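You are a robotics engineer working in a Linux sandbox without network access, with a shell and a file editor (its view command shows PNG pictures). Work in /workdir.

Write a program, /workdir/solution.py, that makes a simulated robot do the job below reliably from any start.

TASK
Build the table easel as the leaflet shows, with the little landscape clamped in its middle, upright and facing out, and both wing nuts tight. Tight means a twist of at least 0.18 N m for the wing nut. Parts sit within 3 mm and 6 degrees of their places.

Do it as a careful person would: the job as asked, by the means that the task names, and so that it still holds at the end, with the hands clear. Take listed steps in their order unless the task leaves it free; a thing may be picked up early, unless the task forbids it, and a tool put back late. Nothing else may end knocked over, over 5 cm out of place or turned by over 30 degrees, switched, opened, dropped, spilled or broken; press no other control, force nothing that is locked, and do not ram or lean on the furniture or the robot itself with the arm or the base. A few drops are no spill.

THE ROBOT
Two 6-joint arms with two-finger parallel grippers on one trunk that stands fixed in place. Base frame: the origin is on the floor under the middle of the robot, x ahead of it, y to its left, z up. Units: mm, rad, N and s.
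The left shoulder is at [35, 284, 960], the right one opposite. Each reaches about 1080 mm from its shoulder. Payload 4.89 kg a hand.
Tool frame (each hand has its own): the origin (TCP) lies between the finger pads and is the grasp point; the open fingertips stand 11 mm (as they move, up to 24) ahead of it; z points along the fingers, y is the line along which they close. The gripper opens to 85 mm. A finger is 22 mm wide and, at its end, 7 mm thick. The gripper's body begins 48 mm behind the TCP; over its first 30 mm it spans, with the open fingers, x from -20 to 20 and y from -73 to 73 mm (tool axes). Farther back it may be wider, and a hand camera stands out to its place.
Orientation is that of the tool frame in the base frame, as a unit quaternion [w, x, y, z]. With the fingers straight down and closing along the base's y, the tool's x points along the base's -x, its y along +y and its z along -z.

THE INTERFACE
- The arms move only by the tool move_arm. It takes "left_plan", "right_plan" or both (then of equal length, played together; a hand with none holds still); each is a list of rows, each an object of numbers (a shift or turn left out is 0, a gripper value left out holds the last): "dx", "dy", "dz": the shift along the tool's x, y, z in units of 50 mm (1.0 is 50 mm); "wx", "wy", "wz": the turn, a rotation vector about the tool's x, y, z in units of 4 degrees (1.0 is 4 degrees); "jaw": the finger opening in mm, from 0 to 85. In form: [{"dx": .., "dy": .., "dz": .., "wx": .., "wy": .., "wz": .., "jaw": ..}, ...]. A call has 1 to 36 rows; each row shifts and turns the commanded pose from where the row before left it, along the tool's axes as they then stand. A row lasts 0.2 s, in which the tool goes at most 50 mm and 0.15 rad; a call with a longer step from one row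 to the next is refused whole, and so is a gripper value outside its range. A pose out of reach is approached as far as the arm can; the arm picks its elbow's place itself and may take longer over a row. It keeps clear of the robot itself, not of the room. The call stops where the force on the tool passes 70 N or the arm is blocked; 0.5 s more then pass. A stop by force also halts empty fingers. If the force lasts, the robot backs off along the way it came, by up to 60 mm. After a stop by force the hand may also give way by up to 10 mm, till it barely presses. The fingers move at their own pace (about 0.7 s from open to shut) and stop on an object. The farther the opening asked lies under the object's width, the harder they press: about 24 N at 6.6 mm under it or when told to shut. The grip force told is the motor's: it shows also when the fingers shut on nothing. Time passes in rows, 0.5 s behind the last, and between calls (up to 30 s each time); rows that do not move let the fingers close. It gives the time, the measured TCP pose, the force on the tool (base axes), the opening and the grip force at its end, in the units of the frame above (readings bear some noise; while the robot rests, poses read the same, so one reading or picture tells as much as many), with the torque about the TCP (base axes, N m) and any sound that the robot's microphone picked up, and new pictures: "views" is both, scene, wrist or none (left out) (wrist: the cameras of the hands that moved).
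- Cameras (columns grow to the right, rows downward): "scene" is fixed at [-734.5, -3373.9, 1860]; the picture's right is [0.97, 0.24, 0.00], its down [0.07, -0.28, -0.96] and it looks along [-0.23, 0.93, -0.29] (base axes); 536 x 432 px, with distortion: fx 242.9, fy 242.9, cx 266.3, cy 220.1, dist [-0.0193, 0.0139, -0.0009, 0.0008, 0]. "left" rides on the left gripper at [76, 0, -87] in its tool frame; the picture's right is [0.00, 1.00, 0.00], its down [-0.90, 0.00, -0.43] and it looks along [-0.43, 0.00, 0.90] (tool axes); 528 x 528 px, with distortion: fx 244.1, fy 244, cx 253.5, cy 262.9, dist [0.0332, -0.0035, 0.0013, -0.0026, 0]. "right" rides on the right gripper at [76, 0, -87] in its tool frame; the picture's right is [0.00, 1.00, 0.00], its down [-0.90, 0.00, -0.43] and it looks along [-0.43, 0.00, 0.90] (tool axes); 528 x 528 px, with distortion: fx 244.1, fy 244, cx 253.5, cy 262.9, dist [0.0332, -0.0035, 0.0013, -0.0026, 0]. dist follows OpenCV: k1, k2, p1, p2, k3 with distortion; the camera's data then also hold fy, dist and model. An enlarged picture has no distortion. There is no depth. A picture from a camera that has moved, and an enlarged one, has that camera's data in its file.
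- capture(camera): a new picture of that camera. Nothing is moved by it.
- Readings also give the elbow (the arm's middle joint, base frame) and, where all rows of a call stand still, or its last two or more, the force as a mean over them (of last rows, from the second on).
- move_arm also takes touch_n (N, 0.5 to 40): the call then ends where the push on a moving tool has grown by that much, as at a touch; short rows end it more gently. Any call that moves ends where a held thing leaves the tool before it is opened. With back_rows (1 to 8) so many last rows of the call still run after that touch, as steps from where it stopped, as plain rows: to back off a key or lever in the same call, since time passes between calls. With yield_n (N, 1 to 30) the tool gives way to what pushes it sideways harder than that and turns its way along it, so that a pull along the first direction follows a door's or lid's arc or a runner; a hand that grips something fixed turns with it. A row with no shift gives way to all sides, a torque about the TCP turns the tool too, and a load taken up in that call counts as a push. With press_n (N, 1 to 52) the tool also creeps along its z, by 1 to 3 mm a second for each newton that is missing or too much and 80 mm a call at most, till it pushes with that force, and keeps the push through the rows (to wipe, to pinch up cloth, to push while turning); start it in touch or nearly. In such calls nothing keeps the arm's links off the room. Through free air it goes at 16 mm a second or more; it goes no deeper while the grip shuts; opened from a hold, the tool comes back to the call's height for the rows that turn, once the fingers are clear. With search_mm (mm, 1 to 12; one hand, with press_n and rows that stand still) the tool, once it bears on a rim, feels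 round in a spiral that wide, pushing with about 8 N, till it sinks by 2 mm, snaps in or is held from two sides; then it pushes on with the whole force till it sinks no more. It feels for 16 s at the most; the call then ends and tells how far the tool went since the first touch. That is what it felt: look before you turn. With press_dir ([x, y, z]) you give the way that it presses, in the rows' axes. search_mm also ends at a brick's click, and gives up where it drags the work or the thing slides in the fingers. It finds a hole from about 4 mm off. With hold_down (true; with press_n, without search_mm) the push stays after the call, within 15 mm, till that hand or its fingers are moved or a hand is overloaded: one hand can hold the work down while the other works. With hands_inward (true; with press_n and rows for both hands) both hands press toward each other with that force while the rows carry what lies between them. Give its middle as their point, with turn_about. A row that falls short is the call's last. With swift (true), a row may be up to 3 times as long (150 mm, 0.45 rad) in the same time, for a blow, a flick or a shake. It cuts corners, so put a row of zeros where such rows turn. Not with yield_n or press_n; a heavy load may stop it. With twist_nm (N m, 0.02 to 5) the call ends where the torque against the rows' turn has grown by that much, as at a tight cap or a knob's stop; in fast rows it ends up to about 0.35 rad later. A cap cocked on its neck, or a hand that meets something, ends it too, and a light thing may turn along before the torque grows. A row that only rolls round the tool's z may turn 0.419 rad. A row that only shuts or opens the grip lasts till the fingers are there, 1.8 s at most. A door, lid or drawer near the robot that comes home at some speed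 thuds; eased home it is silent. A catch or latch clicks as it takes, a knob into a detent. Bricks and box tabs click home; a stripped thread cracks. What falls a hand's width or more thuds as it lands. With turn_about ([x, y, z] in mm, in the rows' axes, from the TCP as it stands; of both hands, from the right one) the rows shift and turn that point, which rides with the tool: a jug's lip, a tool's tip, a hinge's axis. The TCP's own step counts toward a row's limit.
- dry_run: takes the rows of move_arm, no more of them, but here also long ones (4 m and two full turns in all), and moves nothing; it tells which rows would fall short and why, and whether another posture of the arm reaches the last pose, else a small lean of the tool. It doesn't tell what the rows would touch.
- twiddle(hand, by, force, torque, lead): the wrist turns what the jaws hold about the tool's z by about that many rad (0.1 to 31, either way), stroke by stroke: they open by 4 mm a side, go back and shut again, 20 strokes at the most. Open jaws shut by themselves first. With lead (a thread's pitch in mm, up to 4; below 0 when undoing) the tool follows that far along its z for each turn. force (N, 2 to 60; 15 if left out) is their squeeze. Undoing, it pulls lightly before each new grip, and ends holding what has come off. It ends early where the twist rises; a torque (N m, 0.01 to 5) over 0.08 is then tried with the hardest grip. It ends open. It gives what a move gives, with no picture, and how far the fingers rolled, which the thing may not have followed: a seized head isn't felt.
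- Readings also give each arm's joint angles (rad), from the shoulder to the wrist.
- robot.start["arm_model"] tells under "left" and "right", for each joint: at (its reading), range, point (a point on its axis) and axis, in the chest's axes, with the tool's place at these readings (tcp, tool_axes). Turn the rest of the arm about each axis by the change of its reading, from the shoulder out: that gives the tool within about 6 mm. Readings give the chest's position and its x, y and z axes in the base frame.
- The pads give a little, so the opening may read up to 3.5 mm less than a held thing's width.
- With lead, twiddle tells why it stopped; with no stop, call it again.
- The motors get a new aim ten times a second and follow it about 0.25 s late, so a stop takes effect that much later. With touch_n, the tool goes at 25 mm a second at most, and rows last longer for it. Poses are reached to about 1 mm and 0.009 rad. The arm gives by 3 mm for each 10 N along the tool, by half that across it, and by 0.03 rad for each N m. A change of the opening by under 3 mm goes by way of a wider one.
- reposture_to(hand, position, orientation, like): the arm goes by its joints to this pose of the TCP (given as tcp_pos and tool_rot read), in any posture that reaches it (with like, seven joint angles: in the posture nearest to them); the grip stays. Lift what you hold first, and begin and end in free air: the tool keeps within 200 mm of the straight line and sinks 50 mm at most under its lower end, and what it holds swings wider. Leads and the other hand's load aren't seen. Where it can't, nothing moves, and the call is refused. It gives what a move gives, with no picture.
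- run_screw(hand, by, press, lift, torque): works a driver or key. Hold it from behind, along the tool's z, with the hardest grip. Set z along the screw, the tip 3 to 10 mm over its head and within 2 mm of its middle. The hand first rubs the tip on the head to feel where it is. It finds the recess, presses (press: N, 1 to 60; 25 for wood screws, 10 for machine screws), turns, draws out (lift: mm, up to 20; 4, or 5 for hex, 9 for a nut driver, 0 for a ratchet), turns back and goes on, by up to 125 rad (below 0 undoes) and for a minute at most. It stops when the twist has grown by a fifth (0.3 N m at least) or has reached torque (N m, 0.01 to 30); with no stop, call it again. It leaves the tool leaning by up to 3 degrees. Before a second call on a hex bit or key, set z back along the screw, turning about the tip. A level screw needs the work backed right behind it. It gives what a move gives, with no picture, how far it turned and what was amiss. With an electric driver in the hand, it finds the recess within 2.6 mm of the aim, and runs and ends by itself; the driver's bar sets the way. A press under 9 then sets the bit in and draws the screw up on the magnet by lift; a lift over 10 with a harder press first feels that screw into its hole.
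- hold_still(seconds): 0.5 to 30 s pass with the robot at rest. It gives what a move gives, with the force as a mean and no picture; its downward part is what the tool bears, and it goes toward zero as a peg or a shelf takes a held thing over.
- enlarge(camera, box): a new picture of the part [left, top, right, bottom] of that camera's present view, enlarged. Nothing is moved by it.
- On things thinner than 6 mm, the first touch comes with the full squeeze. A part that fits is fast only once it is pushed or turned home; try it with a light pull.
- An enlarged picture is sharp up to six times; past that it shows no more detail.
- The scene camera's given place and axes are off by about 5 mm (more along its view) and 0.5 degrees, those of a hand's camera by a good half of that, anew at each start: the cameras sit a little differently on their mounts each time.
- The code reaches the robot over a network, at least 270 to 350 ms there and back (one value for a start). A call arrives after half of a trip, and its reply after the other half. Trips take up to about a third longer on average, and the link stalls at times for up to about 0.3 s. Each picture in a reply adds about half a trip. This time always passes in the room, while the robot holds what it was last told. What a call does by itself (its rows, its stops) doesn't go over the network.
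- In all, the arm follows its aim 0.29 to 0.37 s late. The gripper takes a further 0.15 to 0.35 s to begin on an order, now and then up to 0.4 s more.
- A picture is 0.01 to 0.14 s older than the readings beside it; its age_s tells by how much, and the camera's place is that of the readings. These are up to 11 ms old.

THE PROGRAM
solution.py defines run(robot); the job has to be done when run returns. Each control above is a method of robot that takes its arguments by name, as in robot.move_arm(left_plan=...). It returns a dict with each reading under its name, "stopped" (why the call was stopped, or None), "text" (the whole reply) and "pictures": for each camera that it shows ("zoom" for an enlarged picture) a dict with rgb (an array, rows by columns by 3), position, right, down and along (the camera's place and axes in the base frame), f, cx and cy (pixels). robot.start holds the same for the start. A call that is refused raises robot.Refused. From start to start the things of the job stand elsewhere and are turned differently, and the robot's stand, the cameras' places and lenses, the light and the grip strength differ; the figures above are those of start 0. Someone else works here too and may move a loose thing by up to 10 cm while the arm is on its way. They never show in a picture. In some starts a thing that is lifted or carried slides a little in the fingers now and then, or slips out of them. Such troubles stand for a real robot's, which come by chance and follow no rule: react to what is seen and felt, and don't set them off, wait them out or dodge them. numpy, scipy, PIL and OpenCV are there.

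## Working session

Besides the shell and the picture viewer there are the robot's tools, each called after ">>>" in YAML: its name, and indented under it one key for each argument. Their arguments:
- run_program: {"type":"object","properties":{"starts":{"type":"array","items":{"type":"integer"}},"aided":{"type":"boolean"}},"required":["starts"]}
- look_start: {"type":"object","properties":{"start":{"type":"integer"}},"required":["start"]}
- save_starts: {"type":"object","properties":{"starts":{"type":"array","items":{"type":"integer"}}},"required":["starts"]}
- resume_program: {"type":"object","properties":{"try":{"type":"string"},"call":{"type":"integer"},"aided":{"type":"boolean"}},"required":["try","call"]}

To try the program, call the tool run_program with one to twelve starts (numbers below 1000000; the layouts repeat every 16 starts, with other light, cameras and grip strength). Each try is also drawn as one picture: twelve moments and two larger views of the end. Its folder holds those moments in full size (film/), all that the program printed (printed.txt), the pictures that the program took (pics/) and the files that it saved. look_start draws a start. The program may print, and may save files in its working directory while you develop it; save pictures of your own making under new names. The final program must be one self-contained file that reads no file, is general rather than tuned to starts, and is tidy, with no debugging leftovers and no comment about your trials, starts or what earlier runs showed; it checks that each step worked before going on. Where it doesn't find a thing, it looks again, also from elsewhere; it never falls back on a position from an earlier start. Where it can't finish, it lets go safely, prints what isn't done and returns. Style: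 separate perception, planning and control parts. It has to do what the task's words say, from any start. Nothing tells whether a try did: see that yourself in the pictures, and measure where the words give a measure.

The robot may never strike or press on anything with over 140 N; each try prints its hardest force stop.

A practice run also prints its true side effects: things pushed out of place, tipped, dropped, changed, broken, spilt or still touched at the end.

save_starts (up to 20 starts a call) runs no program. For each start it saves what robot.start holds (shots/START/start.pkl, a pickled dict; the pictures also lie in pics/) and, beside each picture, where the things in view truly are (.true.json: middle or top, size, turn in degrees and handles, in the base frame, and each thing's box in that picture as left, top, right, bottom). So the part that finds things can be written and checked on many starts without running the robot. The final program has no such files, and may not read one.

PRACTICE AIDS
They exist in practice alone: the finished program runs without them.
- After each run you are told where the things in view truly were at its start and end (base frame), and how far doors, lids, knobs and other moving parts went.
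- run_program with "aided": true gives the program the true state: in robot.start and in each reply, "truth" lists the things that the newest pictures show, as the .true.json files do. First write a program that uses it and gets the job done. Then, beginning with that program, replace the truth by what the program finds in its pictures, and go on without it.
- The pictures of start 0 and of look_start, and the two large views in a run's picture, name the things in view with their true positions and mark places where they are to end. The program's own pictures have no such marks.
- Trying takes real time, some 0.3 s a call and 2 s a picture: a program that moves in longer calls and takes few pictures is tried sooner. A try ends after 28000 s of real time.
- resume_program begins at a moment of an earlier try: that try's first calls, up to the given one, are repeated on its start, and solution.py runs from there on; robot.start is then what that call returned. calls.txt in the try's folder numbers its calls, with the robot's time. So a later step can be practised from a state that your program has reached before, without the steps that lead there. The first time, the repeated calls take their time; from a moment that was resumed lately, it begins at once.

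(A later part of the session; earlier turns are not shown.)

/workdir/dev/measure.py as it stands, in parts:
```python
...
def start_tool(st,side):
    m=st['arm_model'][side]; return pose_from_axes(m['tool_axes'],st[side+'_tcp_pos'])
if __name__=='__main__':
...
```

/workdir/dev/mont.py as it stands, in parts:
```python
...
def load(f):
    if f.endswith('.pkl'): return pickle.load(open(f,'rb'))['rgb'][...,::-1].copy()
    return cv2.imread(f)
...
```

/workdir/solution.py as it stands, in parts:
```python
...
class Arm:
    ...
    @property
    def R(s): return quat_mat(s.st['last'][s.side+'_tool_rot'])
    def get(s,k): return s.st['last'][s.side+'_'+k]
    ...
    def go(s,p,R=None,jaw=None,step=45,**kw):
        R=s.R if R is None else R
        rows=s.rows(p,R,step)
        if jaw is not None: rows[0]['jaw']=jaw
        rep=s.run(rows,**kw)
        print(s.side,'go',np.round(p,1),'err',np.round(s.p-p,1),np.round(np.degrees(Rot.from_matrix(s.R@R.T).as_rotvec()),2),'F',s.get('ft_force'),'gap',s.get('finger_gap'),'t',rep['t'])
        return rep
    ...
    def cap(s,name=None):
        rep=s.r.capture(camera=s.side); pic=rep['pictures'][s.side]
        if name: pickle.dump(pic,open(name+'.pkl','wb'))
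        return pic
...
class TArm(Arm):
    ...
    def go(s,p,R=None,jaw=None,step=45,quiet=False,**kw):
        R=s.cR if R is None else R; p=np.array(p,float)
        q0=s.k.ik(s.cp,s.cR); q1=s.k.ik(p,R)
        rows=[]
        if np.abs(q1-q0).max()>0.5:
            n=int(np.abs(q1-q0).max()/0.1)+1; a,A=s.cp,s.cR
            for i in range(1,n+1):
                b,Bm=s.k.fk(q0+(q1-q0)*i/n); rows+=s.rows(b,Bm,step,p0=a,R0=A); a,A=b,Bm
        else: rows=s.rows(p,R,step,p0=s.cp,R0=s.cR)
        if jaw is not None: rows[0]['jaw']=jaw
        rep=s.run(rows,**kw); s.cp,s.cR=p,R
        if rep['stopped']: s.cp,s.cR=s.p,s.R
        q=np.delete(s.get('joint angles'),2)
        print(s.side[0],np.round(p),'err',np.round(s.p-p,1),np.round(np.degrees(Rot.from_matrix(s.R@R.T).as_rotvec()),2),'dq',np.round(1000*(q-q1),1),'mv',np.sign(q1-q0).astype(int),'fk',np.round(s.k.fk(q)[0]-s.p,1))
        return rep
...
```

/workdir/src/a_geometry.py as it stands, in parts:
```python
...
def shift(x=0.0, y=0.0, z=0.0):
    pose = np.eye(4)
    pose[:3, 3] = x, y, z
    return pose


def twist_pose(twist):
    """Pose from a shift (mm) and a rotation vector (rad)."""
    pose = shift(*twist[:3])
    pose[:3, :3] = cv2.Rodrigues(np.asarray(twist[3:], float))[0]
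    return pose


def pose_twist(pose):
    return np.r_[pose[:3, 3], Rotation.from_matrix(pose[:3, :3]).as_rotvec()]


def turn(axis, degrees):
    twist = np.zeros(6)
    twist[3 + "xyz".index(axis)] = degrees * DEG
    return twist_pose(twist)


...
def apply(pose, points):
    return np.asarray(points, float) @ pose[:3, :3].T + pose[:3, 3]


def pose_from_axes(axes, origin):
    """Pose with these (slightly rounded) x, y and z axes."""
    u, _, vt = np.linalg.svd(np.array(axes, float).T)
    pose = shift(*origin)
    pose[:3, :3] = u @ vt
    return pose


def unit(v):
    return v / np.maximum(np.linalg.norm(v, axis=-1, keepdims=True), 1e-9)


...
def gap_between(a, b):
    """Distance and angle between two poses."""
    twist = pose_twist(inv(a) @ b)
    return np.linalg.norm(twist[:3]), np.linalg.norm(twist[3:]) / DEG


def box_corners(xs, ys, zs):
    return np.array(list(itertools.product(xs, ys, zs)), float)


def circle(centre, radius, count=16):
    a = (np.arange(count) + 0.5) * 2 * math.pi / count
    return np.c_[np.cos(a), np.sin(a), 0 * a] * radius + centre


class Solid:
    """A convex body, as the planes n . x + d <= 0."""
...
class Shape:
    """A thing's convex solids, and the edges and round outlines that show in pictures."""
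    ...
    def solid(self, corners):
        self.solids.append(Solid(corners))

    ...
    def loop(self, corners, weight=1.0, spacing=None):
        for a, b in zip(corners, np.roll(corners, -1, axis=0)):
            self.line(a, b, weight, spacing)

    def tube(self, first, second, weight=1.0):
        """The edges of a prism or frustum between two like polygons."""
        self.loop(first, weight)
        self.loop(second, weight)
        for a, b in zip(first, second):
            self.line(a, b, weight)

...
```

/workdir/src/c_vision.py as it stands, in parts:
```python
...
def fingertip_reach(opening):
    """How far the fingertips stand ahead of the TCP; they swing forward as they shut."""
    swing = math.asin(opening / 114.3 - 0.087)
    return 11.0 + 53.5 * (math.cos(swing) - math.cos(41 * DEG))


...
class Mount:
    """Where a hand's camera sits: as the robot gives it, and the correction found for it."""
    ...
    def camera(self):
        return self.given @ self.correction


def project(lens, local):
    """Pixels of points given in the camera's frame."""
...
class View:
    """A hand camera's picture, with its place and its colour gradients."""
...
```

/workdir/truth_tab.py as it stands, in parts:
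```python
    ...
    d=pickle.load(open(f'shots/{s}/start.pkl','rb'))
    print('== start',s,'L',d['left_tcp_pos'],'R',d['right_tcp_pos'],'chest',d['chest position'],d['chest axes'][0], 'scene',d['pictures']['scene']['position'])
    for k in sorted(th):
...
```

View /workdir/pics/t.png

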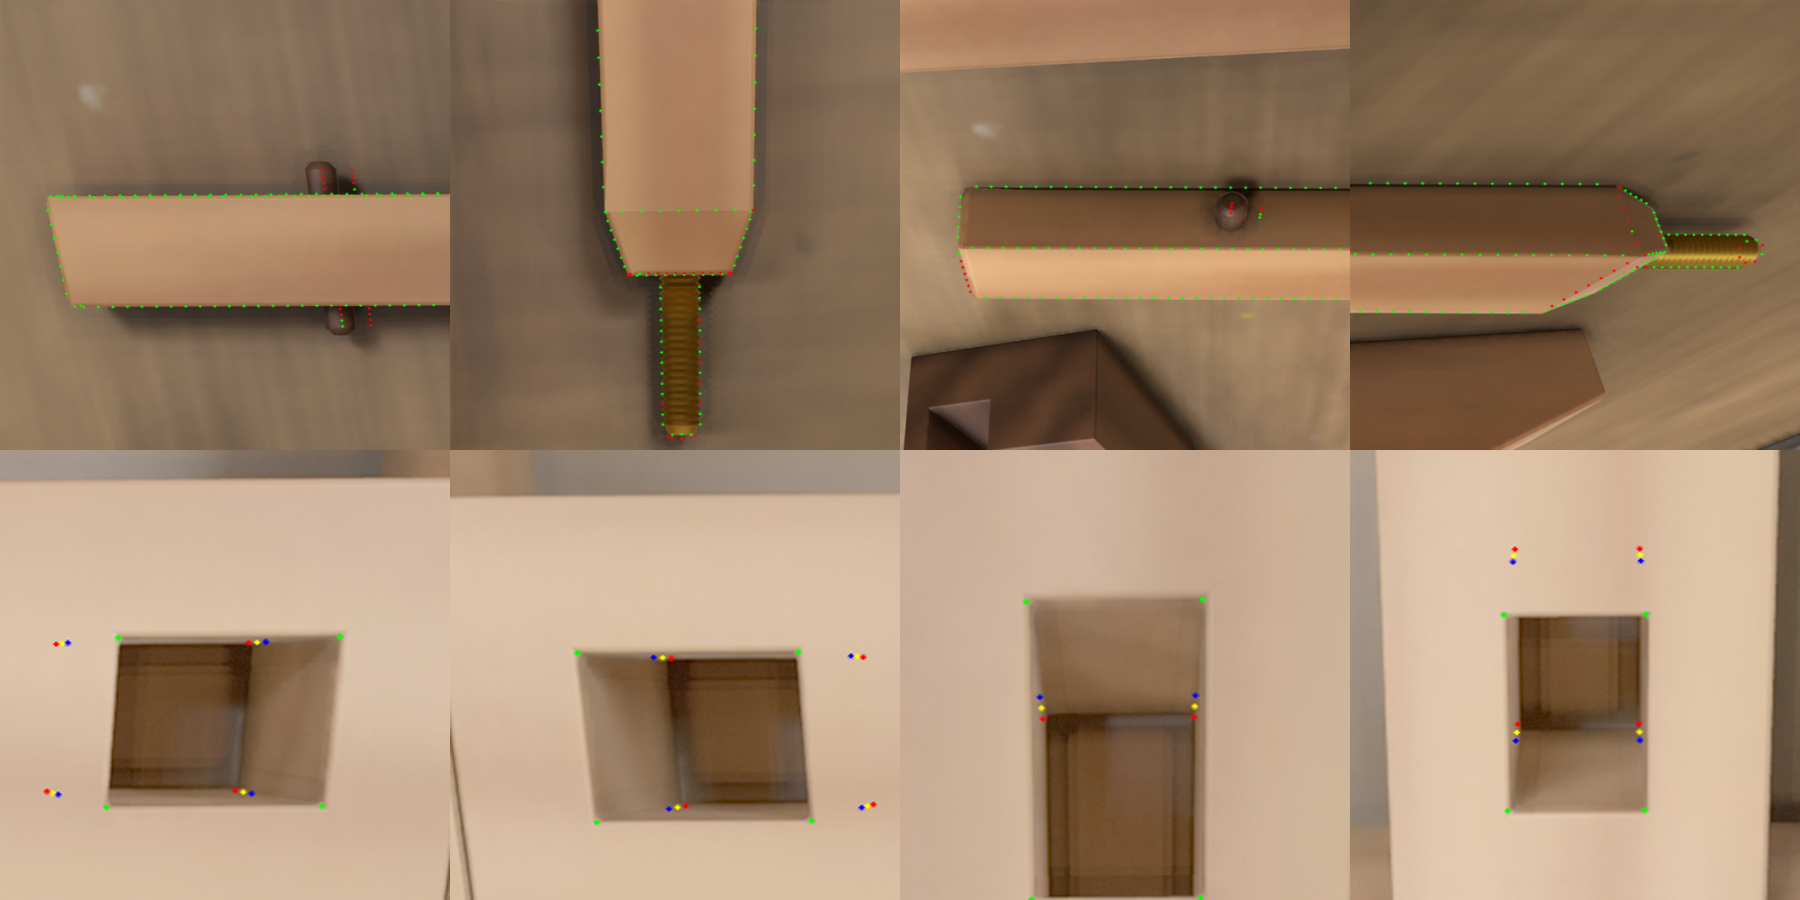

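```bash
cd /workdir; cat > src/b_kit.py <<'E'


# ======================================================================================
# The kit. Each part's frame has x along its length, y to the easel's back, z up and its
# origin under its middle. Seats are the parts' places in the frame of the base.
# ======================================================================================

POST_X = 55.0            # mortises, holes and studs lie this far from the middle
BASE_TOP = 42.0
MORTISE_FLOOR = 6.0
SHOULDER = 245.0         # heights along an upright, from its foot
STUD_TIP = 267.0
PIN_TOP = 55.5
LEDGE_HOLE_Y, LEDGE_TOP, GROOVE_FLOOR = 8.5, 30.0, 16.0
LIP = (-26.4, -19.8)
CLAMP_HOLE_Y, CLAMP_GROOVE, CLAMP_TOP = 10.5, 7.0, 24.0
CANVAS_Y, CANVAS_TOP, HOLDER_FLOOR = -19.6, 130.0, 6.0
RAIL_TOP = 14.0
HUB = 15.0
WINGSPAN = 39.0
THREAD_PITCH = 1.0


def rectangle(x, y, z, length, width):
    return np.array([[x + i * length / 2, y + j * width / 2, z] for i, j in ((-1, -1), (1, -1), (1, 1), (-1, 1))])


def section(profile, x):
    return np.array([[x, y, z] for y, z in profile], float)


def block_shape(length, width, height, spacing=3.0):
    shape = Shape(spacing)
    low, high = rectangle(0, 0, 0.3, length, width), rectangle(0, 0, height, length, width)
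    shape.tube(low, high)
    shape.solid(np.vstack([low, high]))
    return shape


def base_shape():
    shape = Shape()
    profile = [(-89.8, 1.0), (-89.8, 16.2), (-35.6, 41.6), (35.6, 41.6), (89.8, 16.2), (89.8, 1.0)]
    for side in (-1, 1):
        inner, outer = section(profile, side * 78.3), section(profile, side * 103.9)
        shape.solid(np.vstack([inner, outer]))
        shape.loop(inner)
        shape.loop(outer)
        for corner in (0, 1, 4, 5):
            shape.line(inner[corner], outer[corner])
        shape.loop(rectangle(side * POST_X, 0, BASE_TOP, 20.6, 14.5), spacing=1.5)
        for z in (1.0, BASE_TOP):
            shape.line((-78, side * 20, z), (78, side * 20, z))
    shape.solid(box_corners((-78.3, 78.3), (-20, 20), (1.0, BASE_TOP)))
    return shape


def upright_shape():
    shape = Shape(4.0)
    foot, neck = rectangle(0, 0, 0, 20, 13.9), rectangle(0, 0, SHOULDER - 8.2, 20, 13.9)
    top = rectangle(0, 0, SHOULDER - 0.2, 14.5, 8.7)
    shape.loop(foot, spacing=1.2)
    shape.loop(top, spacing=1.2)
    for low, middle, high in zip(foot, neck, top):
        shape.line(low, middle)
        shape.line(middle, high, spacing=1.2)
    shape.solid(np.vstack([foot, neck, top]))
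    shape.rod((0, 0, SHOULDER + 1), (0, 0, STUD_TIP - 1.5), 2.85, 14)
    shape.loop(circle((0, 0, STUD_TIP - 0.3), 2.4, 12))
    shape.solid(np.vstack([circle((0, 0, z), 2.7, 8) for z in (SHOULDER, STUD_TIP - 0.5)]))
    for side in (-1, 1):
        shape.rod((side * 10.5, 0, PIN_TOP - 3), (side * 15, 0, PIN_TOP - 3), 2.95, 5)
    return shape


def grooved_shape(length, height, groove, floor, hole_y):
    """A bar with two holes and a groove, which opens upward if its floor is the higher half's."""
    shape = Shape()
    rim, back = (height, 0.5) if floor > height / 2 else (0.5, height)
    front, rear = groove
    profile = [(-26.4, back), (-26.4, rim), (front, rim), (front, floor),
               (rear, floor), (rear, rim), (26.4, rim), (26.4, back)]
    ends = (-length / 2, length / 2)
    shape.tube(section(profile, ends[0]), section(profile, ends[1]))
    for ys, z in (((-26.4, front), rim), ((-26.4, 26.4), floor), ((rear, 26.4), rim)):
        shape.solid(box_corners(ends, ys, (back, z)))
    for side, z in itertools.product((-1, 1), (0.5, height)):
        shape.loop(rectangle(side * POST_X, hole_y, z, 21.4, 15.0), spacing=1.5)
    return shape


def rail_shape():
    shape = block_shape(149.7, 23.8, RAIL_TOP)
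    for side, z in itertools.product((-1, 1), (0.3, RAIL_TOP)):
        shape.loop(circle((side * POST_X, 0, z), 4.2))
    return shape


def nut_shape():
    shape = Shape(1.5)
    shape.solid(np.vstack([circle((0, 0, z), 7.45) for z in (0.5, 10.8)]))
    shape.rod((0, 0, 1), (0, 0, 10), 7.45, 5)
    for z, radius, count in ((0.7, 7.45, 20), (10.8, 7.2, 20), (10.8, 3.45, 12)):
        shape.loop(circle((0, 0, z), radius, count))
    wing = [(7.2, 4.2), (12.0, 5.7), (19.4, 13.0), (17.6, 18.9), (12.1, 18.9), (4.9, 10.8)]
    for side in (-1, 1):
        faces = [np.array([[side * x, y, z] for x, z in wing]) for y in (-1.6, 1.6)]
        shape.solid(np.vstack(faces))
        for face, k in itertools.product(faces, range(5)):
            shape.line(face[k], face[k + 1])
        for k in (2, 3, 4):
            shape.line(faces[0][k], faces[1][k])
    return shape


def holder_shape():
    shape = Shape()
    for side in (-1, 1):
        low, high = (rectangle(0, side * 17.5, z, 90, 17) for z in (0.5, 20))
        shape.tube(low, high)
        shape.solid(np.vstack([low, high]))
    return shape


def leaflet_shape():
    shape = Shape(8.0)
    profile = [(-96, 0), (0, 265), (96, 0)]
    left, right = section(profile, -210), section(profile, 210)
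    shape.solid(np.vstack([left, right]))
    shape.loop([left[0], right[0], right[1], left[1]])
    return shape


SHAPES = {
    "base": base_shape(),
    "upright": upright_shape(),
    "ledge": grooved_shape(199.8, LEDGE_TOP, (LIP[1], -2.4), GROOVE_FLOOR, LEDGE_HOLE_Y),
    "canvas": block_shape(179.4, 15.9, CANVAS_TOP - 0.5),
    "clamp": grooved_shape(149.8, CLAMP_TOP, (-18.5, 0.3), CLAMP_GROOVE, CLAMP_HOLE_Y),
    "rail": rail_shape(),
    "nut": nut_shape(),
    "holder": holder_shape(),
    "leaflet": leaflet_shape(),
}

LEDGE_Z = MORTISE_FLOOR + PIN_TOP
CANVAS_Z = LEDGE_Z + GROOVE_FLOOR
RAIL_Z = MORTISE_FLOOR + SHOULDER
STUD_Z = MORTISE_FLOOR + STUD_TIP
SEATS = {
    "upright": [shift(side * POST_X, 0, MORTISE_FLOOR) for side in (-1, 1)],
    "ledge": [shift(0, -LEDGE_HOLE_Y, LEDGE_Z)],
    "canvas": [shift(0, CANVAS_Y, CANVAS_Z)],
    "clamp": [shift(0, -CLAMP_HOLE_Y, CANVAS_Z + CANVAS_TOP - CLAMP_GROOVE)],
    "rail": [shift(0, 0, RAIL_Z)],
    "nut": [shift(side * POST_X, 0, RAIL_Z + RAIL_TOP) for side in (-1, 1)],
}
E
cat > src/e_planning.py <<'E'


# ======================================================================================
# Planning, part 1: the arms' kinematics, clearances and routes.
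# ======================================================================================

POINTING_DOWN = np.diag([1.0, -1.0, -1.0, 1.0])


def chain(a, b, count, radius):
    """Spheres (x, y, z, radius) from a to b, for one pair of points or a batch of them."""
    a, b = np.asarray(a, float), np.asarray(b, float)
    centres = np.stack([a + (b - a) * k for k in np.linspace(0, 1, count)], axis=-2)
    return np.concatenate([centres, np.full(centres.shape[:-1] + (1,), float(radius))], axis=-1)


def hand_spheres(opening):
    """The gripper and its camera as spheres in the tool frame."""
    tip, pad = fingertip_reach(opening), opening / 2
    spheres = [chain((0, 0, -120), (0, 0, -180), 4, 41), chain((0, -20, -67), (0, 20, -67), 3, 21),
               chain((0, -20, -90), (0, 20, -90), 3, 26), chain((-46, 0, -95), (-46, 0, -110), 2, 17),
               chain((82, 0, -100), (82, 0, -100), 1, 22), chain((45, 0, -117), (62, 0, -109), 2, 11)]
    for side in (-1, 1):
        spheres.append(chain((-7.5, side * (pad + 3.5), tip - 3.7), (7.5, side * (pad + 3.5), tip - 3.7), 4, 3.7))
        for x in (-1, 1):
            spheres += [chain((5 * x, side * (pad + 7), tip - 15), (5 * x, side * (pad + 7), tip - 35), 3, 7),
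                        chain((6 * x, side * (pad + 23), tip - 47), (6 * x, side * 58, tip - 98), 5, 10),
                        chain((11 * x, side * (pad + 9), tip - 45), (11 * x, side * 15, -75), 3, 9)]
    return np.vstack(spheres)


def shape_spheres(shape):
    """Points all over a part, as spheres of no size."""
    points = np.vstack([shape.corners, shape.points])
    _, picked = np.unique(np.rint(points / 14), axis=0, return_index=True)
    return np.c_[points[picked], np.zeros(len(picked))]


def carried(poses, spheres):
    """Spheres given in a moving frame, at each of its poses."""
    centres = np.einsum("nij,kj->nki", poses[:, :3, :3], spheres[:, :3]) + poses[:, None, :3, 3]
    return np.concatenate([centres, np.broadcast_to(spheres[:, 3:], centres.shape[:2] + (1,))], axis=2)


def sphere_gaps(a, b):
    """For each step, the least gap between two sets of spheres."""
    distance = np.linalg.norm(a[:, :, None, :3] - b[:, None, :, :3], axis=3)
    return (distance - a[:, :, None, 3] - b[:, None, :, 3]).min(axis=(1, 2))


class Kinematics:
    """One six-joint arm, in the posture with its elbow up and its wrist outward."""

    def __init__(self, model, chest):
        points, axes = np.array(model["point"]) + chest, np.array(model["axis"])
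        across = axes[1]
        self.foot, self.side = points[0], np.sign(axes[0][2])
        self.upper = np.linalg.norm(np.cross(points[3] - points[1], across))
        self.fore = np.linalg.norm(np.cross(points[4] - points[3], across))
        self.offset = abs((points[5] - points[0]) @ across)
        self.link = abs((points[6] - points[5]) @ axes[5])
        self.hand = abs((np.array(model["tcp"]) + chest - points[5]) @ axes[6])
        self.limits = np.delete(np.array(model["range"]), 2, axis=0) + (0.04, -0.04)
        self.limits[2, 0] = 0.22
        self.limits[4] = 0.35, math.pi - 0.35

    def forward(self, joints):
        """Tool poses and the spheres of the links, for a batch of joint angles."""
        q = np.atleast_2d(joints).T[:, :, None]
        out = np.hstack([np.cos(q[0]), np.sin(self.side * q[0]), 0 * q[0]])
        inward = self.side * np.cross(UP, out)
        elbow = self.foot + self.upper * (np.sin(q[1]) * out + np.cos(q[1]) * UP)
        first = elbow + self.fore * (np.sin(q[1] + q[2]) * out + np.cos(q[1] + q[2]) * UP)
        pitch = q[1] + q[2] - q[3]
        link = np.cos(pitch) * out - np.sin(pitch) * UP
        z = -(np.cos(pitch) * UP + np.sin(pitch) * out) * np.sin(q[4]) + inward * np.cos(q[4])
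        x = -link * np.cos(q[5]) - np.cross(z, link) * np.sin(self.side * q[5])
        second = first + self.offset * inward
        third = second + self.link * link
        poses = np.tile(np.eye(4), (len(z), 1, 1))
        poses[:, :3] = np.stack([x, np.cross(z, x), z, third + self.hand * z], axis=2)
        foot = self.foot + 0 * out
        trunk = np.hstack([chain(foot - 130 * UP, foot, 3, 68),
                           chain(foot + 138 * inward, elbow + 138 * inward, 7, 60),
                           chain(elbow, elbow + 70 * inward, 2, 62)])
        wrist = np.hstack([chain(first - 15 * inward, second, 4, 46), chain(second - 20 * link, third, 4, 46),
                           chain(third - 20 * z, third + 35 * z, 2, 45)])
        return poses, trunk, chain(elbow, first, 9, 46), wrist

    def tool(self, joints):
        return self.forward(joints)[0][0]

    def solve(self, pose):
        """The joint angles for a tool pose, or None where it is out of reach."""
        x, z = pose[:3, 0], pose[:3, 2]
        third = pose[:3, 3] - self.hand * z - self.foot
        radius = math.hypot(third[0], third[1])
        if radius < self.offset + 25:
            return None
        bearing = math.atan2(third[1], third[0]) - self.side * math.asin(self.offset / radius)
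        out = np.array([math.cos(bearing), math.sin(bearing), 0.0])
        swing = math.acos(np.clip(self.side * (out[0] * z[1] - out[1] * z[0]), -1, 1))
        pitch = math.atan2(-z @ out, -z[2])
        link = math.cos(pitch) * out - math.sin(pitch) * UP
        ahead, high = (third - self.link * link) @ out, (third - self.link * link)[2]
        bend = (ahead ** 2 + high ** 2 - self.upper ** 2 - self.fore ** 2) / (2 * self.upper * self.fore)
        if abs(bend) > 1:
            return None
        elbow = math.acos(bend)
        shoulder = math.atan2(ahead, high) - math.atan2(self.fore * math.sin(elbow), self.upper + self.fore * bend)
        roll = self.side * math.atan2(pose[:3, 1] @ link, -x @ link)
        joints = np.array([self.side * bearing, shoulder, elbow, shoulder + elbow - pitch, swing, roll])
        return joints if ((joints >= self.limits[:, 0]) & (joints <= self.limits[:, 1])).all() else None

    def line(self, a, b, step=12.0):
        """Joint angles along a straight move of the tool, or None where the arm cannot follow it."""
        joints = [self.solve(pose) for pose in between(a, b, step, 4.0)]
        if any(q is None for q in joints) or np.abs(np.diff(joints, axis=0)).max() > 0.6:
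            return None
        return np.array(joints)


def between(a, b, step, angle):
    """Poses from a to b, both included, at most a step (mm) and an angle (degrees) apart."""
    twist = pose_twist(inv(a) @ b)
    count = max(1, math.ceil(np.linalg.norm(twist[:3]) / step), math.ceil(np.linalg.norm(twist[3:]) / DEG / angle))
    return [a @ twist_pose(twist * k / count) for k in range(count + 1)]


def raised(pose, height):
    return shift(z=height) @ pose


class Planner:
    """Clearances and routes for one arm, among the things of the scene and the other arm."""

    STAND = Solid(box_corners((-140, 160), (-530, 530), (745, 797)))
    MAST = chain((-40, 0, 820), (-40, 0, 1560), 12, 60)
    MARGIN = 22.0

    def __init__(self, hand, other, scene):
        self.hand, self.other, self.scene = hand, other, scene
        self.arm = hand.arm

    def clearance(self, joints, opening, load=None, ignore=(), other_aside=False):
        """The least gap at each set of joint angles. The load is a (shape, pose in the hand) pair."""
        poses, trunk, forearm, wrist = self.arm.forward(joints)
        hand = carried(poses, hand_spheres(opening))
        if load is not None:
            hand = np.hstack([hand, carried(poses @ load[1], shape_spheres(load[0]))])
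        moving = np.hstack([hand, wrist, forearm])
        gaps = [self.scene.gaps(moving, ignore).min(axis=1),
                (self.STAND.clearance(moving[..., :3]) - moving[..., 3]).min(axis=1),
                sphere_gaps(np.hstack([moving, trunk[:, 3:]]), self.MAST[None]),
                sphere_gaps(hand, np.hstack([trunk, forearm[:, :-1]])),
                sphere_gaps(wrist, trunk) + self.MARGIN]
        if not other_aside:
            gaps.append(sphere_gaps(np.hstack([moving, trunk]), self.other.spheres()[None]) - 25)
        return np.min(gaps, axis=0)

    def lifted(self, pose, height):
        """Joint angles from a pose straight up, and inward too where the reach demands it."""
        inward = unit((self.arm.foot - pose[:3, 3]) * (1, 1, 0))
        for share in (0.0, 0.3, 0.7):
            joints = self.arm.line(pose, shift(*(height * (UP + share * inward))) @ pose)
            if joints is not None:
                return joints
        return None

    def route(self, goal, opening, load=None, ignore=()):
        """Joint angles along a clear way from where the arm is to a tool pose, or None."""
        heights = (0, 50, 110, 180, 260, 350)
        starts = [self.lifted(self.hand.tool, h) if h else self.hand.joints[None] for h in heights]
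        ends = [self.lifted(goal, h) for h in heights]
        for i, j in sorted(itertools.product(range(len(heights)), repeat=2), key=sum):
            if starts[i] is None or ends[j] is None:
                continue
            a, b = starts[i][-1], ends[j][-1]
            count = 2 + int(np.abs((b - a) * (1, 1, 0.6, 0.5, 0.4, 0.2)).max() / 0.02)
            joints = np.vstack([starts[i][:-1], np.linspace(a, b, count), ends[j][-2::-1]])
            if self.passable(joints, opening, load, ignore):
                return joints
        return None

    def passable(self, joints, opening, load, ignore):
        """Whether a route keeps the margin, but for its ends, where it must not close in."""
        gaps = self.clearance(joints, opening, load, ignore)
        points = self.arm.forward(joints)[0][:, :3, 3]
        needed = np.full(len(gaps), self.MARGIN)
        for end in (0, -1):
            away = np.linalg.norm(points - points[end], axis=1)
            needed = np.minimum(needed, gaps[end] - 2.0 + 0.12 * np.maximum(away - 60, 0))
        return bool((gaps >= needed).all())

    def view_pose(self, target, bearing, slant, distance):
        """A tool pose whose camera sees the target from this bearing, slanted from the vertical."""
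        frame = turn("z", bearing) @ POINTING_DOWN @ turn("y", -max(0.0, slant - 20))
        way = apply(turn("z", bearing) @ turn("y", slant), UP)
        return shift(*(target + distance * way - apply(frame, self.hand.mount.camera[:3, 3]))) @ frame

    def view_poses(self, target, distances, slants, bearings=range(0, 360, 30)):
        """The clear ones of these view poses, as (tool pose, joint angles)."""
        poses = [self.view_pose(target, *spot) for spot in itertools.product(bearings, slants, distances)]
        solved = [(pose, q) for pose, q in ((pose, self.arm.solve(pose)) for pose in poses) if q is not None]
        if not solved:
            return []
        gaps = self.clearance([q for _, q in solved], 85.0, other_aside=True)
        return [pair for pair, gap in zip(solved, gaps) if gap > self.MARGIN]

    def travel(self, joints):
        """A measure of how far the arm has to move to these joint angles."""
        return float(np.abs(joints - self.hand.joints) @ (1, 1, 0.6, 0.5, 0.5, 0.3))

    def park_pose(self, work):
        """A folded pose, turned away from the work."""
        best, widest = None, -1.0
        for outward in (0, 15, 30, 45, 60, 75):
            pose = self.arm.tool([-outward * DEG, -0.35, 1.85, 1.5, math.pi / 2, 0.0])
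            distance = min(np.linalg.norm((pose[:3, 3] - work)[:2]), 600.0)
            if distance > widest + 1:
                best, widest = pose, distance
        return best
E
cat > src/g_control.py <<'E'


# ======================================================================================
# Control, part 1: one hand's moves, grip and camera.
# ======================================================================================

class Trouble(Exception):
    """A step did not work out."""


class Hand:
    """One arm with its gripper and camera, and its latest readings."""

    def __init__(self, robot, side):
        self.robot, self.side = robot, side
        start = robot.start
        model = start["arm_model"][side]
        self.arm = Kinematics(model, np.array(start["chest position"]))
        self.take_readings(start)
        self.aim = self.tool
        self.jaw = min(self.opening, 85.0)
        self.mount = Mount(pose_from_axes(model["tool_axes"], self.tool[:3, 3]), start["pictures"][side])
        self.calibrated = False

    def take_readings(self, reply):
        def reading(name):
            return np.array(reply[f"{self.side}_{name}"], float)

        w, x, y, z = reading("tool_rot")
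        self.tool = shift(*reading("tcp_pos"))
        self.tool[:3, :3] = Rotation.from_quat([x, y, z, w]).as_matrix()
        self.joints = np.delete(reading("joint angles"), 2)
        self.opening = float(reading("finger_gap"))
        self.force = reading("mean force" if f"{self.side}_mean force" in reply else "ft_force")
        self.torque = reading("ft_torque")
        self.stopped = reply["stopped"]

    def spheres(self):
        poses, *links = self.arm.forward(self.joints)
        return np.vstack([link[0] for link in links] + [carried(poses, hand_spheres(self.opening))[0]])

    def follow(self, poses, jaw=None, **options):
        """Take the tool through the poses, one row each. Returns whether it got to the end."""
        for first in range(0, len(poses), 36):
            rows = []
            for pose in poses[first:first + 36]:
                step = pose_twist(inv(self.aim) @ pose) / np.repeat([50, 4 * DEG], 3)
                rows.append(dict(zip(("dx", "dy", "dz", "wx", "wy", "wz"), step.round(6).tolist())))
                self.aim = pose
            if jaw is not None:
                rows[0]["jaw"] = self.jaw = float(jaw)
                jaw = None
            self.take_readings(self.robot.move_arm(**{f"{self.side}_plan": rows}, **options))
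            if self.stopped:
                self.aim = self.tool
                return False
        return True

    def line(self, goal, step=30.0, angle=6.0, **options):
        """A straight move, by at most a step (mm) and an angle (degrees) in each row."""
        return self.follow(between(self.aim, goal, step, angle)[1:], **options)

    def travel(self, joints, step, jaw=None):
        """Follow a route of joint angles, starting and ending softly."""
        poses = self.arm.forward(joints)[0]
        steps = np.array([gap_between(a, b) for a, b in zip(poses, poses[1:])]) / (step, step / 6)
        rows = np.r_[0, np.cumsum(steps.max(axis=1) + 1e-6)]
        count = math.ceil(rows[-1]) + 2
        pace = np.minimum(1.0, np.minimum(np.arange(count) + 1, count - np.arange(count)) / 2.0)
        marks = np.cumsum(pace) / pace.sum() * rows[-1]
        even = np.stack([np.interp(marks, rows, angles) for angles in joints.T], axis=1)
        self.aim = self.tool
        return self.follow(list(self.arm.forward(even)[0]), jaw)

    def settle(self, goal, within=0.4, angle=0.25, point=(0, 0, 0)):
        """Correct the joints' play until a point of the tool (in its frame) stands at the goal."""
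        for attempt in range(7):
            miss = apply(goal, point) - apply(self.tool, point)
            error = inv(self.tool) @ goal
            if np.linalg.norm(miss * (1, 1, 0.4)) < within and gap_between(self.tool, goal)[1] < angle:
                break
            gain = 1.0 if attempt == 0 else 0.65
            self.line(self.aim @ twist_pose(gain * pose_twist(error)))
        self.aim = goal

    def grip(self, opening):
        self.follow([self.aim], jaw=opening)
        return self.opening

    def rest(self, seconds=0.6):
        """Stand still and take the mean force."""
        self.take_readings(self.robot.hold_still(seconds=seconds))
        return self.force

    def picture(self):
        return View(self.robot.capture(camera=self.side)["pictures"][self.side], self.mount, self.opening)

    def close_up(self, points, border=8.0):
        """An enlarged picture that holds these points (base frame), with a border (mm) around them."""
        local = apply(inv(self.tool @ self.mount.camera), points)
        pixels = project(self.mount.lens, local)
        size = np.array(self.mount.lens["rgb"].shape[1::-1]) - 1.0
        border *= self.mount.lens["f"] / max(np.median(local[:, 2]), 50.0)
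        low, high = np.clip(pixels.min(axis=0) - border, 0, size), np.clip(pixels.max(axis=0) + border, 0, size)
        half = np.clip((high - low).max(), size.min() / 5, size.min()) / 2
        middle = np.clip((low + high) / 2, half, size - half)
        box = np.rint(np.r_[middle - half, middle + half]).astype(int).tolist()
        return View(self.robot.enlarge(camera=self.side, box=box)["pictures"]["zoom"], self.mount, self.opening)
E
cat > dev/e5.py <<'E'
import pickle
class Scene0:
    floor=1000.
    def gaps(self,s,ignore=()): return s[...,2]-s[...,3]-self.floor
def run(robot):
    hands={s:Hand(robot,s) for s in ('left','right')}
    sc=Scene0(); pl={'left':Planner(hands['left'],hands['right'],sc),'right':Planner(hands['right'],hands['left'],sc)}
    centre=np.mean([h.tool[:3,3] for h in hands.values()],axis=0); centre[2]=720
    main=min(hands,key=lambda s:np.linalg.norm(hands[s].arm.foot-centre)); oth='left' if main=='right' else 'right'
    out=dict(start={k:v for k,v in robot.start.items()},main=main,wide=[],zoom=[],tools=[])
    def go(s,pose):
        r=pl[s].route(pose,85)
        if r is None: print('no route',np.round(pose[:3,3])); return False
        ok=hands[s].travel(r,40); print(s,np.round(pose[:3,3]),'err',np.round(gap_between(pose,hands[s].tool),2),hands[s].stopped); return ok
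    go(oth,pl[oth].park_pose(centre))
    H=hands[main]; P=pl[main]
    todo=[0,90,180,270]
    while todo:
        opts=[]
        for b in todo:
            for rad in (300,220,140):
                t=centre+apply(turn('z',b),[rad,0,0])
                c=P.view_poses(t,[470],[20],[b+180,b+160,b+200])
                if c: opts.append((P.travel(c[0][1]),b,c[0][0])); break
        if not opts: print('left out',todo); break
        _,b,pose=min(opts,key=lambda o:o[0]); todo.remove(b)
        if go(main,pose): v=H.picture(); out['wide'].append(v.lens); out['tools'].append(H.tool); print('   tool by picture',np.round(pose_twist(inv(H.tool)@v.tool)*[1,1,1,57,57,57],2))
    b=[t for t in robot.start['truth'] if t['name']=='easel base'][0]
    base=shift(*b['centre'][:2],720)@turn('z',b['yaw'])
    c=P.view_poses(base[:3,3]+[0,0,30],[400,480,560],[10,35,52])
    chosen=[min(c,key=lambda o:P.travel(o[1]))]
    while len(chosen)<5: chosen.append(max(c,key=lambda o:min(gap_between(o[0],k[0])[1]+1.5*math.degrees(math.acos(min(1,o[0][:3,2]@k[0][:3,2])))-0.05*np.linalg.norm(o[0][:3,3]-base[:3,3]) for k in chosen)))
    while chosen:
        k=min(range(len(chosen)),key=lambda i:P.travel(chosen[i][1])); pose=chosen.pop(k)[0]
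        if go(main,pose):
            v=H.picture(); out['wide'].append(v.lens); out['tools'].append(H.tool); print('   tool by picture',np.round(pose_twist(inv(H.tool)@v.tool)*[1,1,1,57,57,57],2))
            out['zoom'].append(H.close_up(apply(base,SHAPES['base'].corners),15).lens)
    out['truth']=robot.capture(camera='scene')['truth']
    pickle.dump(out,open('survey.pkl','wb'))
    try: print(open('/workdir/dev/e5.py').read()[:20])
    except Exception as e: print('cannot read',e)
E
cat src/*.py dev/e5.py > solution.py; python3 -c "exec(open('solution.py').read())"
```

```text
(no output)
```

>>> run_program:
  starts: [1,2]
  aided: true

```text
start 1: the program ran to its end; ended at 56 s after 26 calls; force stops 0; side effects: none; picture: runs/007_start1/film.png
truly, at the start (base frame, mm): easel base middle [667.0, 28.0, 741.0], turned -50.0 degrees; easel upright middle [522.0, 99.0, 727.0], turned -44.0 degrees; easel upright middle [504.0, 182.0, 727.0], turned -41.0 degrees; dark easel ledge middle [562.0, -115.0, 735.0], turned -48.0 degrees; little landscape middle [864.0, -86.0, 791.0], turned -42.0 degrees; pale easel clamp middle [847.0, -192.0, 732.0], turned -47.0 degrees; head rail middle [748.0, -216.0, 727.0], turned -44.0 degrees; wing nut middle [827.0, 74.0, 729.0], turned 33.0 degrees; wing nut middle [694.0, -272.0, 729.0], turned 174.0 degrees; leaflet middle [896.0, 240.0, 853.0], turned -39.0 degrees; brass thumb nut middle [829.0, -349.0, 735.0], turned -45.0 degrees
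truly, at the end (base frame, mm): easel base middle [667.0, 28.0, 741.0], turned -50.0 degrees; easel upright middle [522.0, 99.0, 727.0], turned -44.0 degrees; easel upright middle [504.0, 182.0, 727.0], turned -41.0 degrees; dark easel ledge middle [562.0, -115.0, 735.0], turned -48.0 degrees; little landscape middle [864.0, -86.0, 791.0], turned -42.0 degrees; pale easel clamp middle [847.0, -192.0, 732.0], turned -47.0 degrees; head rail middle [748.0, -216.0, 727.0], turned -44.0 degrees; wing nut middle [827.0, 74.0, 729.0], turned 33.0 degrees; wing nut middle [694.0, -272.0, 729.0], turned 174.0 degrees; art brush middle [299.0, 839.0, 1026.0], turned -27.0 degrees; art brush middle [302.0, 850.0, 1026.0], turned 5.0 degrees; tall glass middle [281.0, 848.0, 975.0], turned -45.0 degrees; brass thumb nut middle [829.0, -349.0, 735.0], turned -45.0 degrees; brass thumb nut middle [866.0, -387.0, 735.0], turned -45.0 degrees; orange oil study middle [965.0, -348.0, 776.0], turned -45.0 degrees; fittings board middle [885.0, -406.0, 728.0], turned -45.0 degrees
left [ 399.  570. 1145.] err [1.22 0.25] None
right [ 534. -266. 1075.] err [0.89 0.2 ] None
   tool by picture [-0.44  0.08 -0.01 -0.   -0.09 -0.06]
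right [ 318.  -51. 1075.] err [1.26 0.32] None
   tool by picture [-0.26  0.76 -0.04  0.09 -0.11 -0.04]
right [ 533.  165. 1075.] err [2.47 0.4 ] None
   tool by picture [ 0.14  0.6  -0.14  0.02  0.05 -0.05]
right [ 749.  -50. 1075.] err [1.04 0.36] None
   tool by picture [-0.24 -0.01 -0.18  0.02 -0.02 -0.11]
right [ 660.   28. 1136.] err [1.08 0.2 ] None
   tool by picture [-0.14  0.05  0.13 -0.1   0.05 -0.02]
right [ 667.   21. 1057.] err [2.18 0.23] None
   tool by picture [-0.74  0.43 -0.05 -0.02 -0.13 -0.09]
right [ 381.  194. 1062.] err [0.5  0.35] None
   tool by picture [-0.34  0.11 -0.04 -0.08 -0.06 -0.01]
right [ 660.   28. 1057.] err [1.56 0.26] None
   tool by picture [-0.37  0.7  -0.15 -0.08 -0.    0.09]
right [ 667. -303. 1062.] err [1.08 0.49] None
   tool by picture [ 0.02  0.56 -0.13 -0.1   0.02  0.05]
import pickle
class

start 2: the program ran to its end; ended at 57 s after 25 calls; force stops 0; side effects: none; picture: runs/007_start2/film.png
truly, at the start (base frame, mm): easel base middle [497.0, -467.0, 741.0], turned -89.0 degrees; easel upright middle [374.0, -327.0, 727.0], turned -89.0 degrees; easel upright middle [409.0, -229.0, 727.0], turned -85.0 degrees; dark easel ledge middle [338.0, -489.0, 735.0], turned -96.0 degrees; little landscape middle [541.0, -680.0, 791.0], turned -86.0 degrees; pale easel clamp middle [424.0, -675.0, 732.0], turned -90.0 degrees; head rail middle [304.0, -670.0, 727.0], turned 158.0 degrees; wing nut middle [294.0, -754.0, 729.0], turned 170.0 degrees; wing nut middle [471.0, -790.0, 729.0], turned -48.0 degrees; fibre washer middle [289.0, -938.0, 739.0], turned -90.0 degrees; orange oil study middle [386.0, -928.0, 776.0], turned -90.0 degrees; brass thumb nut middle [289.0, -886.0, 735.0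], turned -90.0 degrees; fibre washer middle [289.0, -988.0, 739.0], turned -90.0 degrees; brass thumb nut middle [289.0, -833.0, 735.0], turned -90.0 degrees; fittings board middle [289.0, -913.0, 728.0], turned -90.0 degrees; green oil study middle [422.0, -928.0, 776.0], turned -90.0 degrees
truly, at the end (base frame, mm): easel base middle [497.0, -467.0, 741.0], turned -89.0 degrees; easel upright middle [374.0, -327.0, 727.0], turned -89.0 degrees; easel upright middle [409.0, -229.0, 727.0], turned -85.0 degrees; dark easel ledge middle [338.0, -489.0, 735.0], turned -96.0 degrees; little landscape middle [541.0, -680.0, 791.0], turned -86.0 degrees; pale easel clamp middle [424.0, -675.0, 732.0], turned -90.0 degrees; head rail middle [304.0, -670.0, 727.0], turned 158.0 degrees; wing nut middle [294.0, -754.0, 729.0], turned 170.0 degrees; wing nut middle [471.0, -790.0, 729.0], turned -48.0 degrees; tall glass middle [748.0, 401.0, 975.0], turned -90.0 degrees
left [ 405.  286. 1145.] err [1.68 0.16] None
right [ 339. -705. 1075.] err [1.36 0.3 ] None
   tool by picture [ 0.14 -0.38  0.06 -0.07  0.14 -0.08]
right [ 555. -489. 1075.] err [1.98 0.58] None
   tool by picture [-0.19 -0.34  0.1  -0.05 -0.04 -0.04]
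right [ 339. -273. 1075.] err [3.8 0.3] None
   tool by picture [-0.73 -0.43  0.04 -0.05 -0.06  0.04]
left out [180]
right [ 501. -461. 1057.] err [3.47 0.28] None
   tool by picture [-0.7   0.1   0.05  0.13  0.06 -0.05]
right [ 490. -467. 1057.] err [1.96 0.38] None
   tool by picture [-0.07 -0.87  0.67 -0.06  0.01 -0.01]
right [ 662. -181. 1062.] err [1.4  0.13] None
   tool by picture [ 0.09 -0.38  0.32  0.01  0.04 -0.01]
right [ 663. -753. 1062.] err [2.28 0.58] None
   tool by picture [-0.58 -0.55  0.15 -0.08  0.01  0.08]
right [ 211. -302. 1062.] err [2.27 0.3 ] None
   tool by picture [-0.24  0.55 -0.06  0.04  0.08 -0.05]
import pickle
class
```

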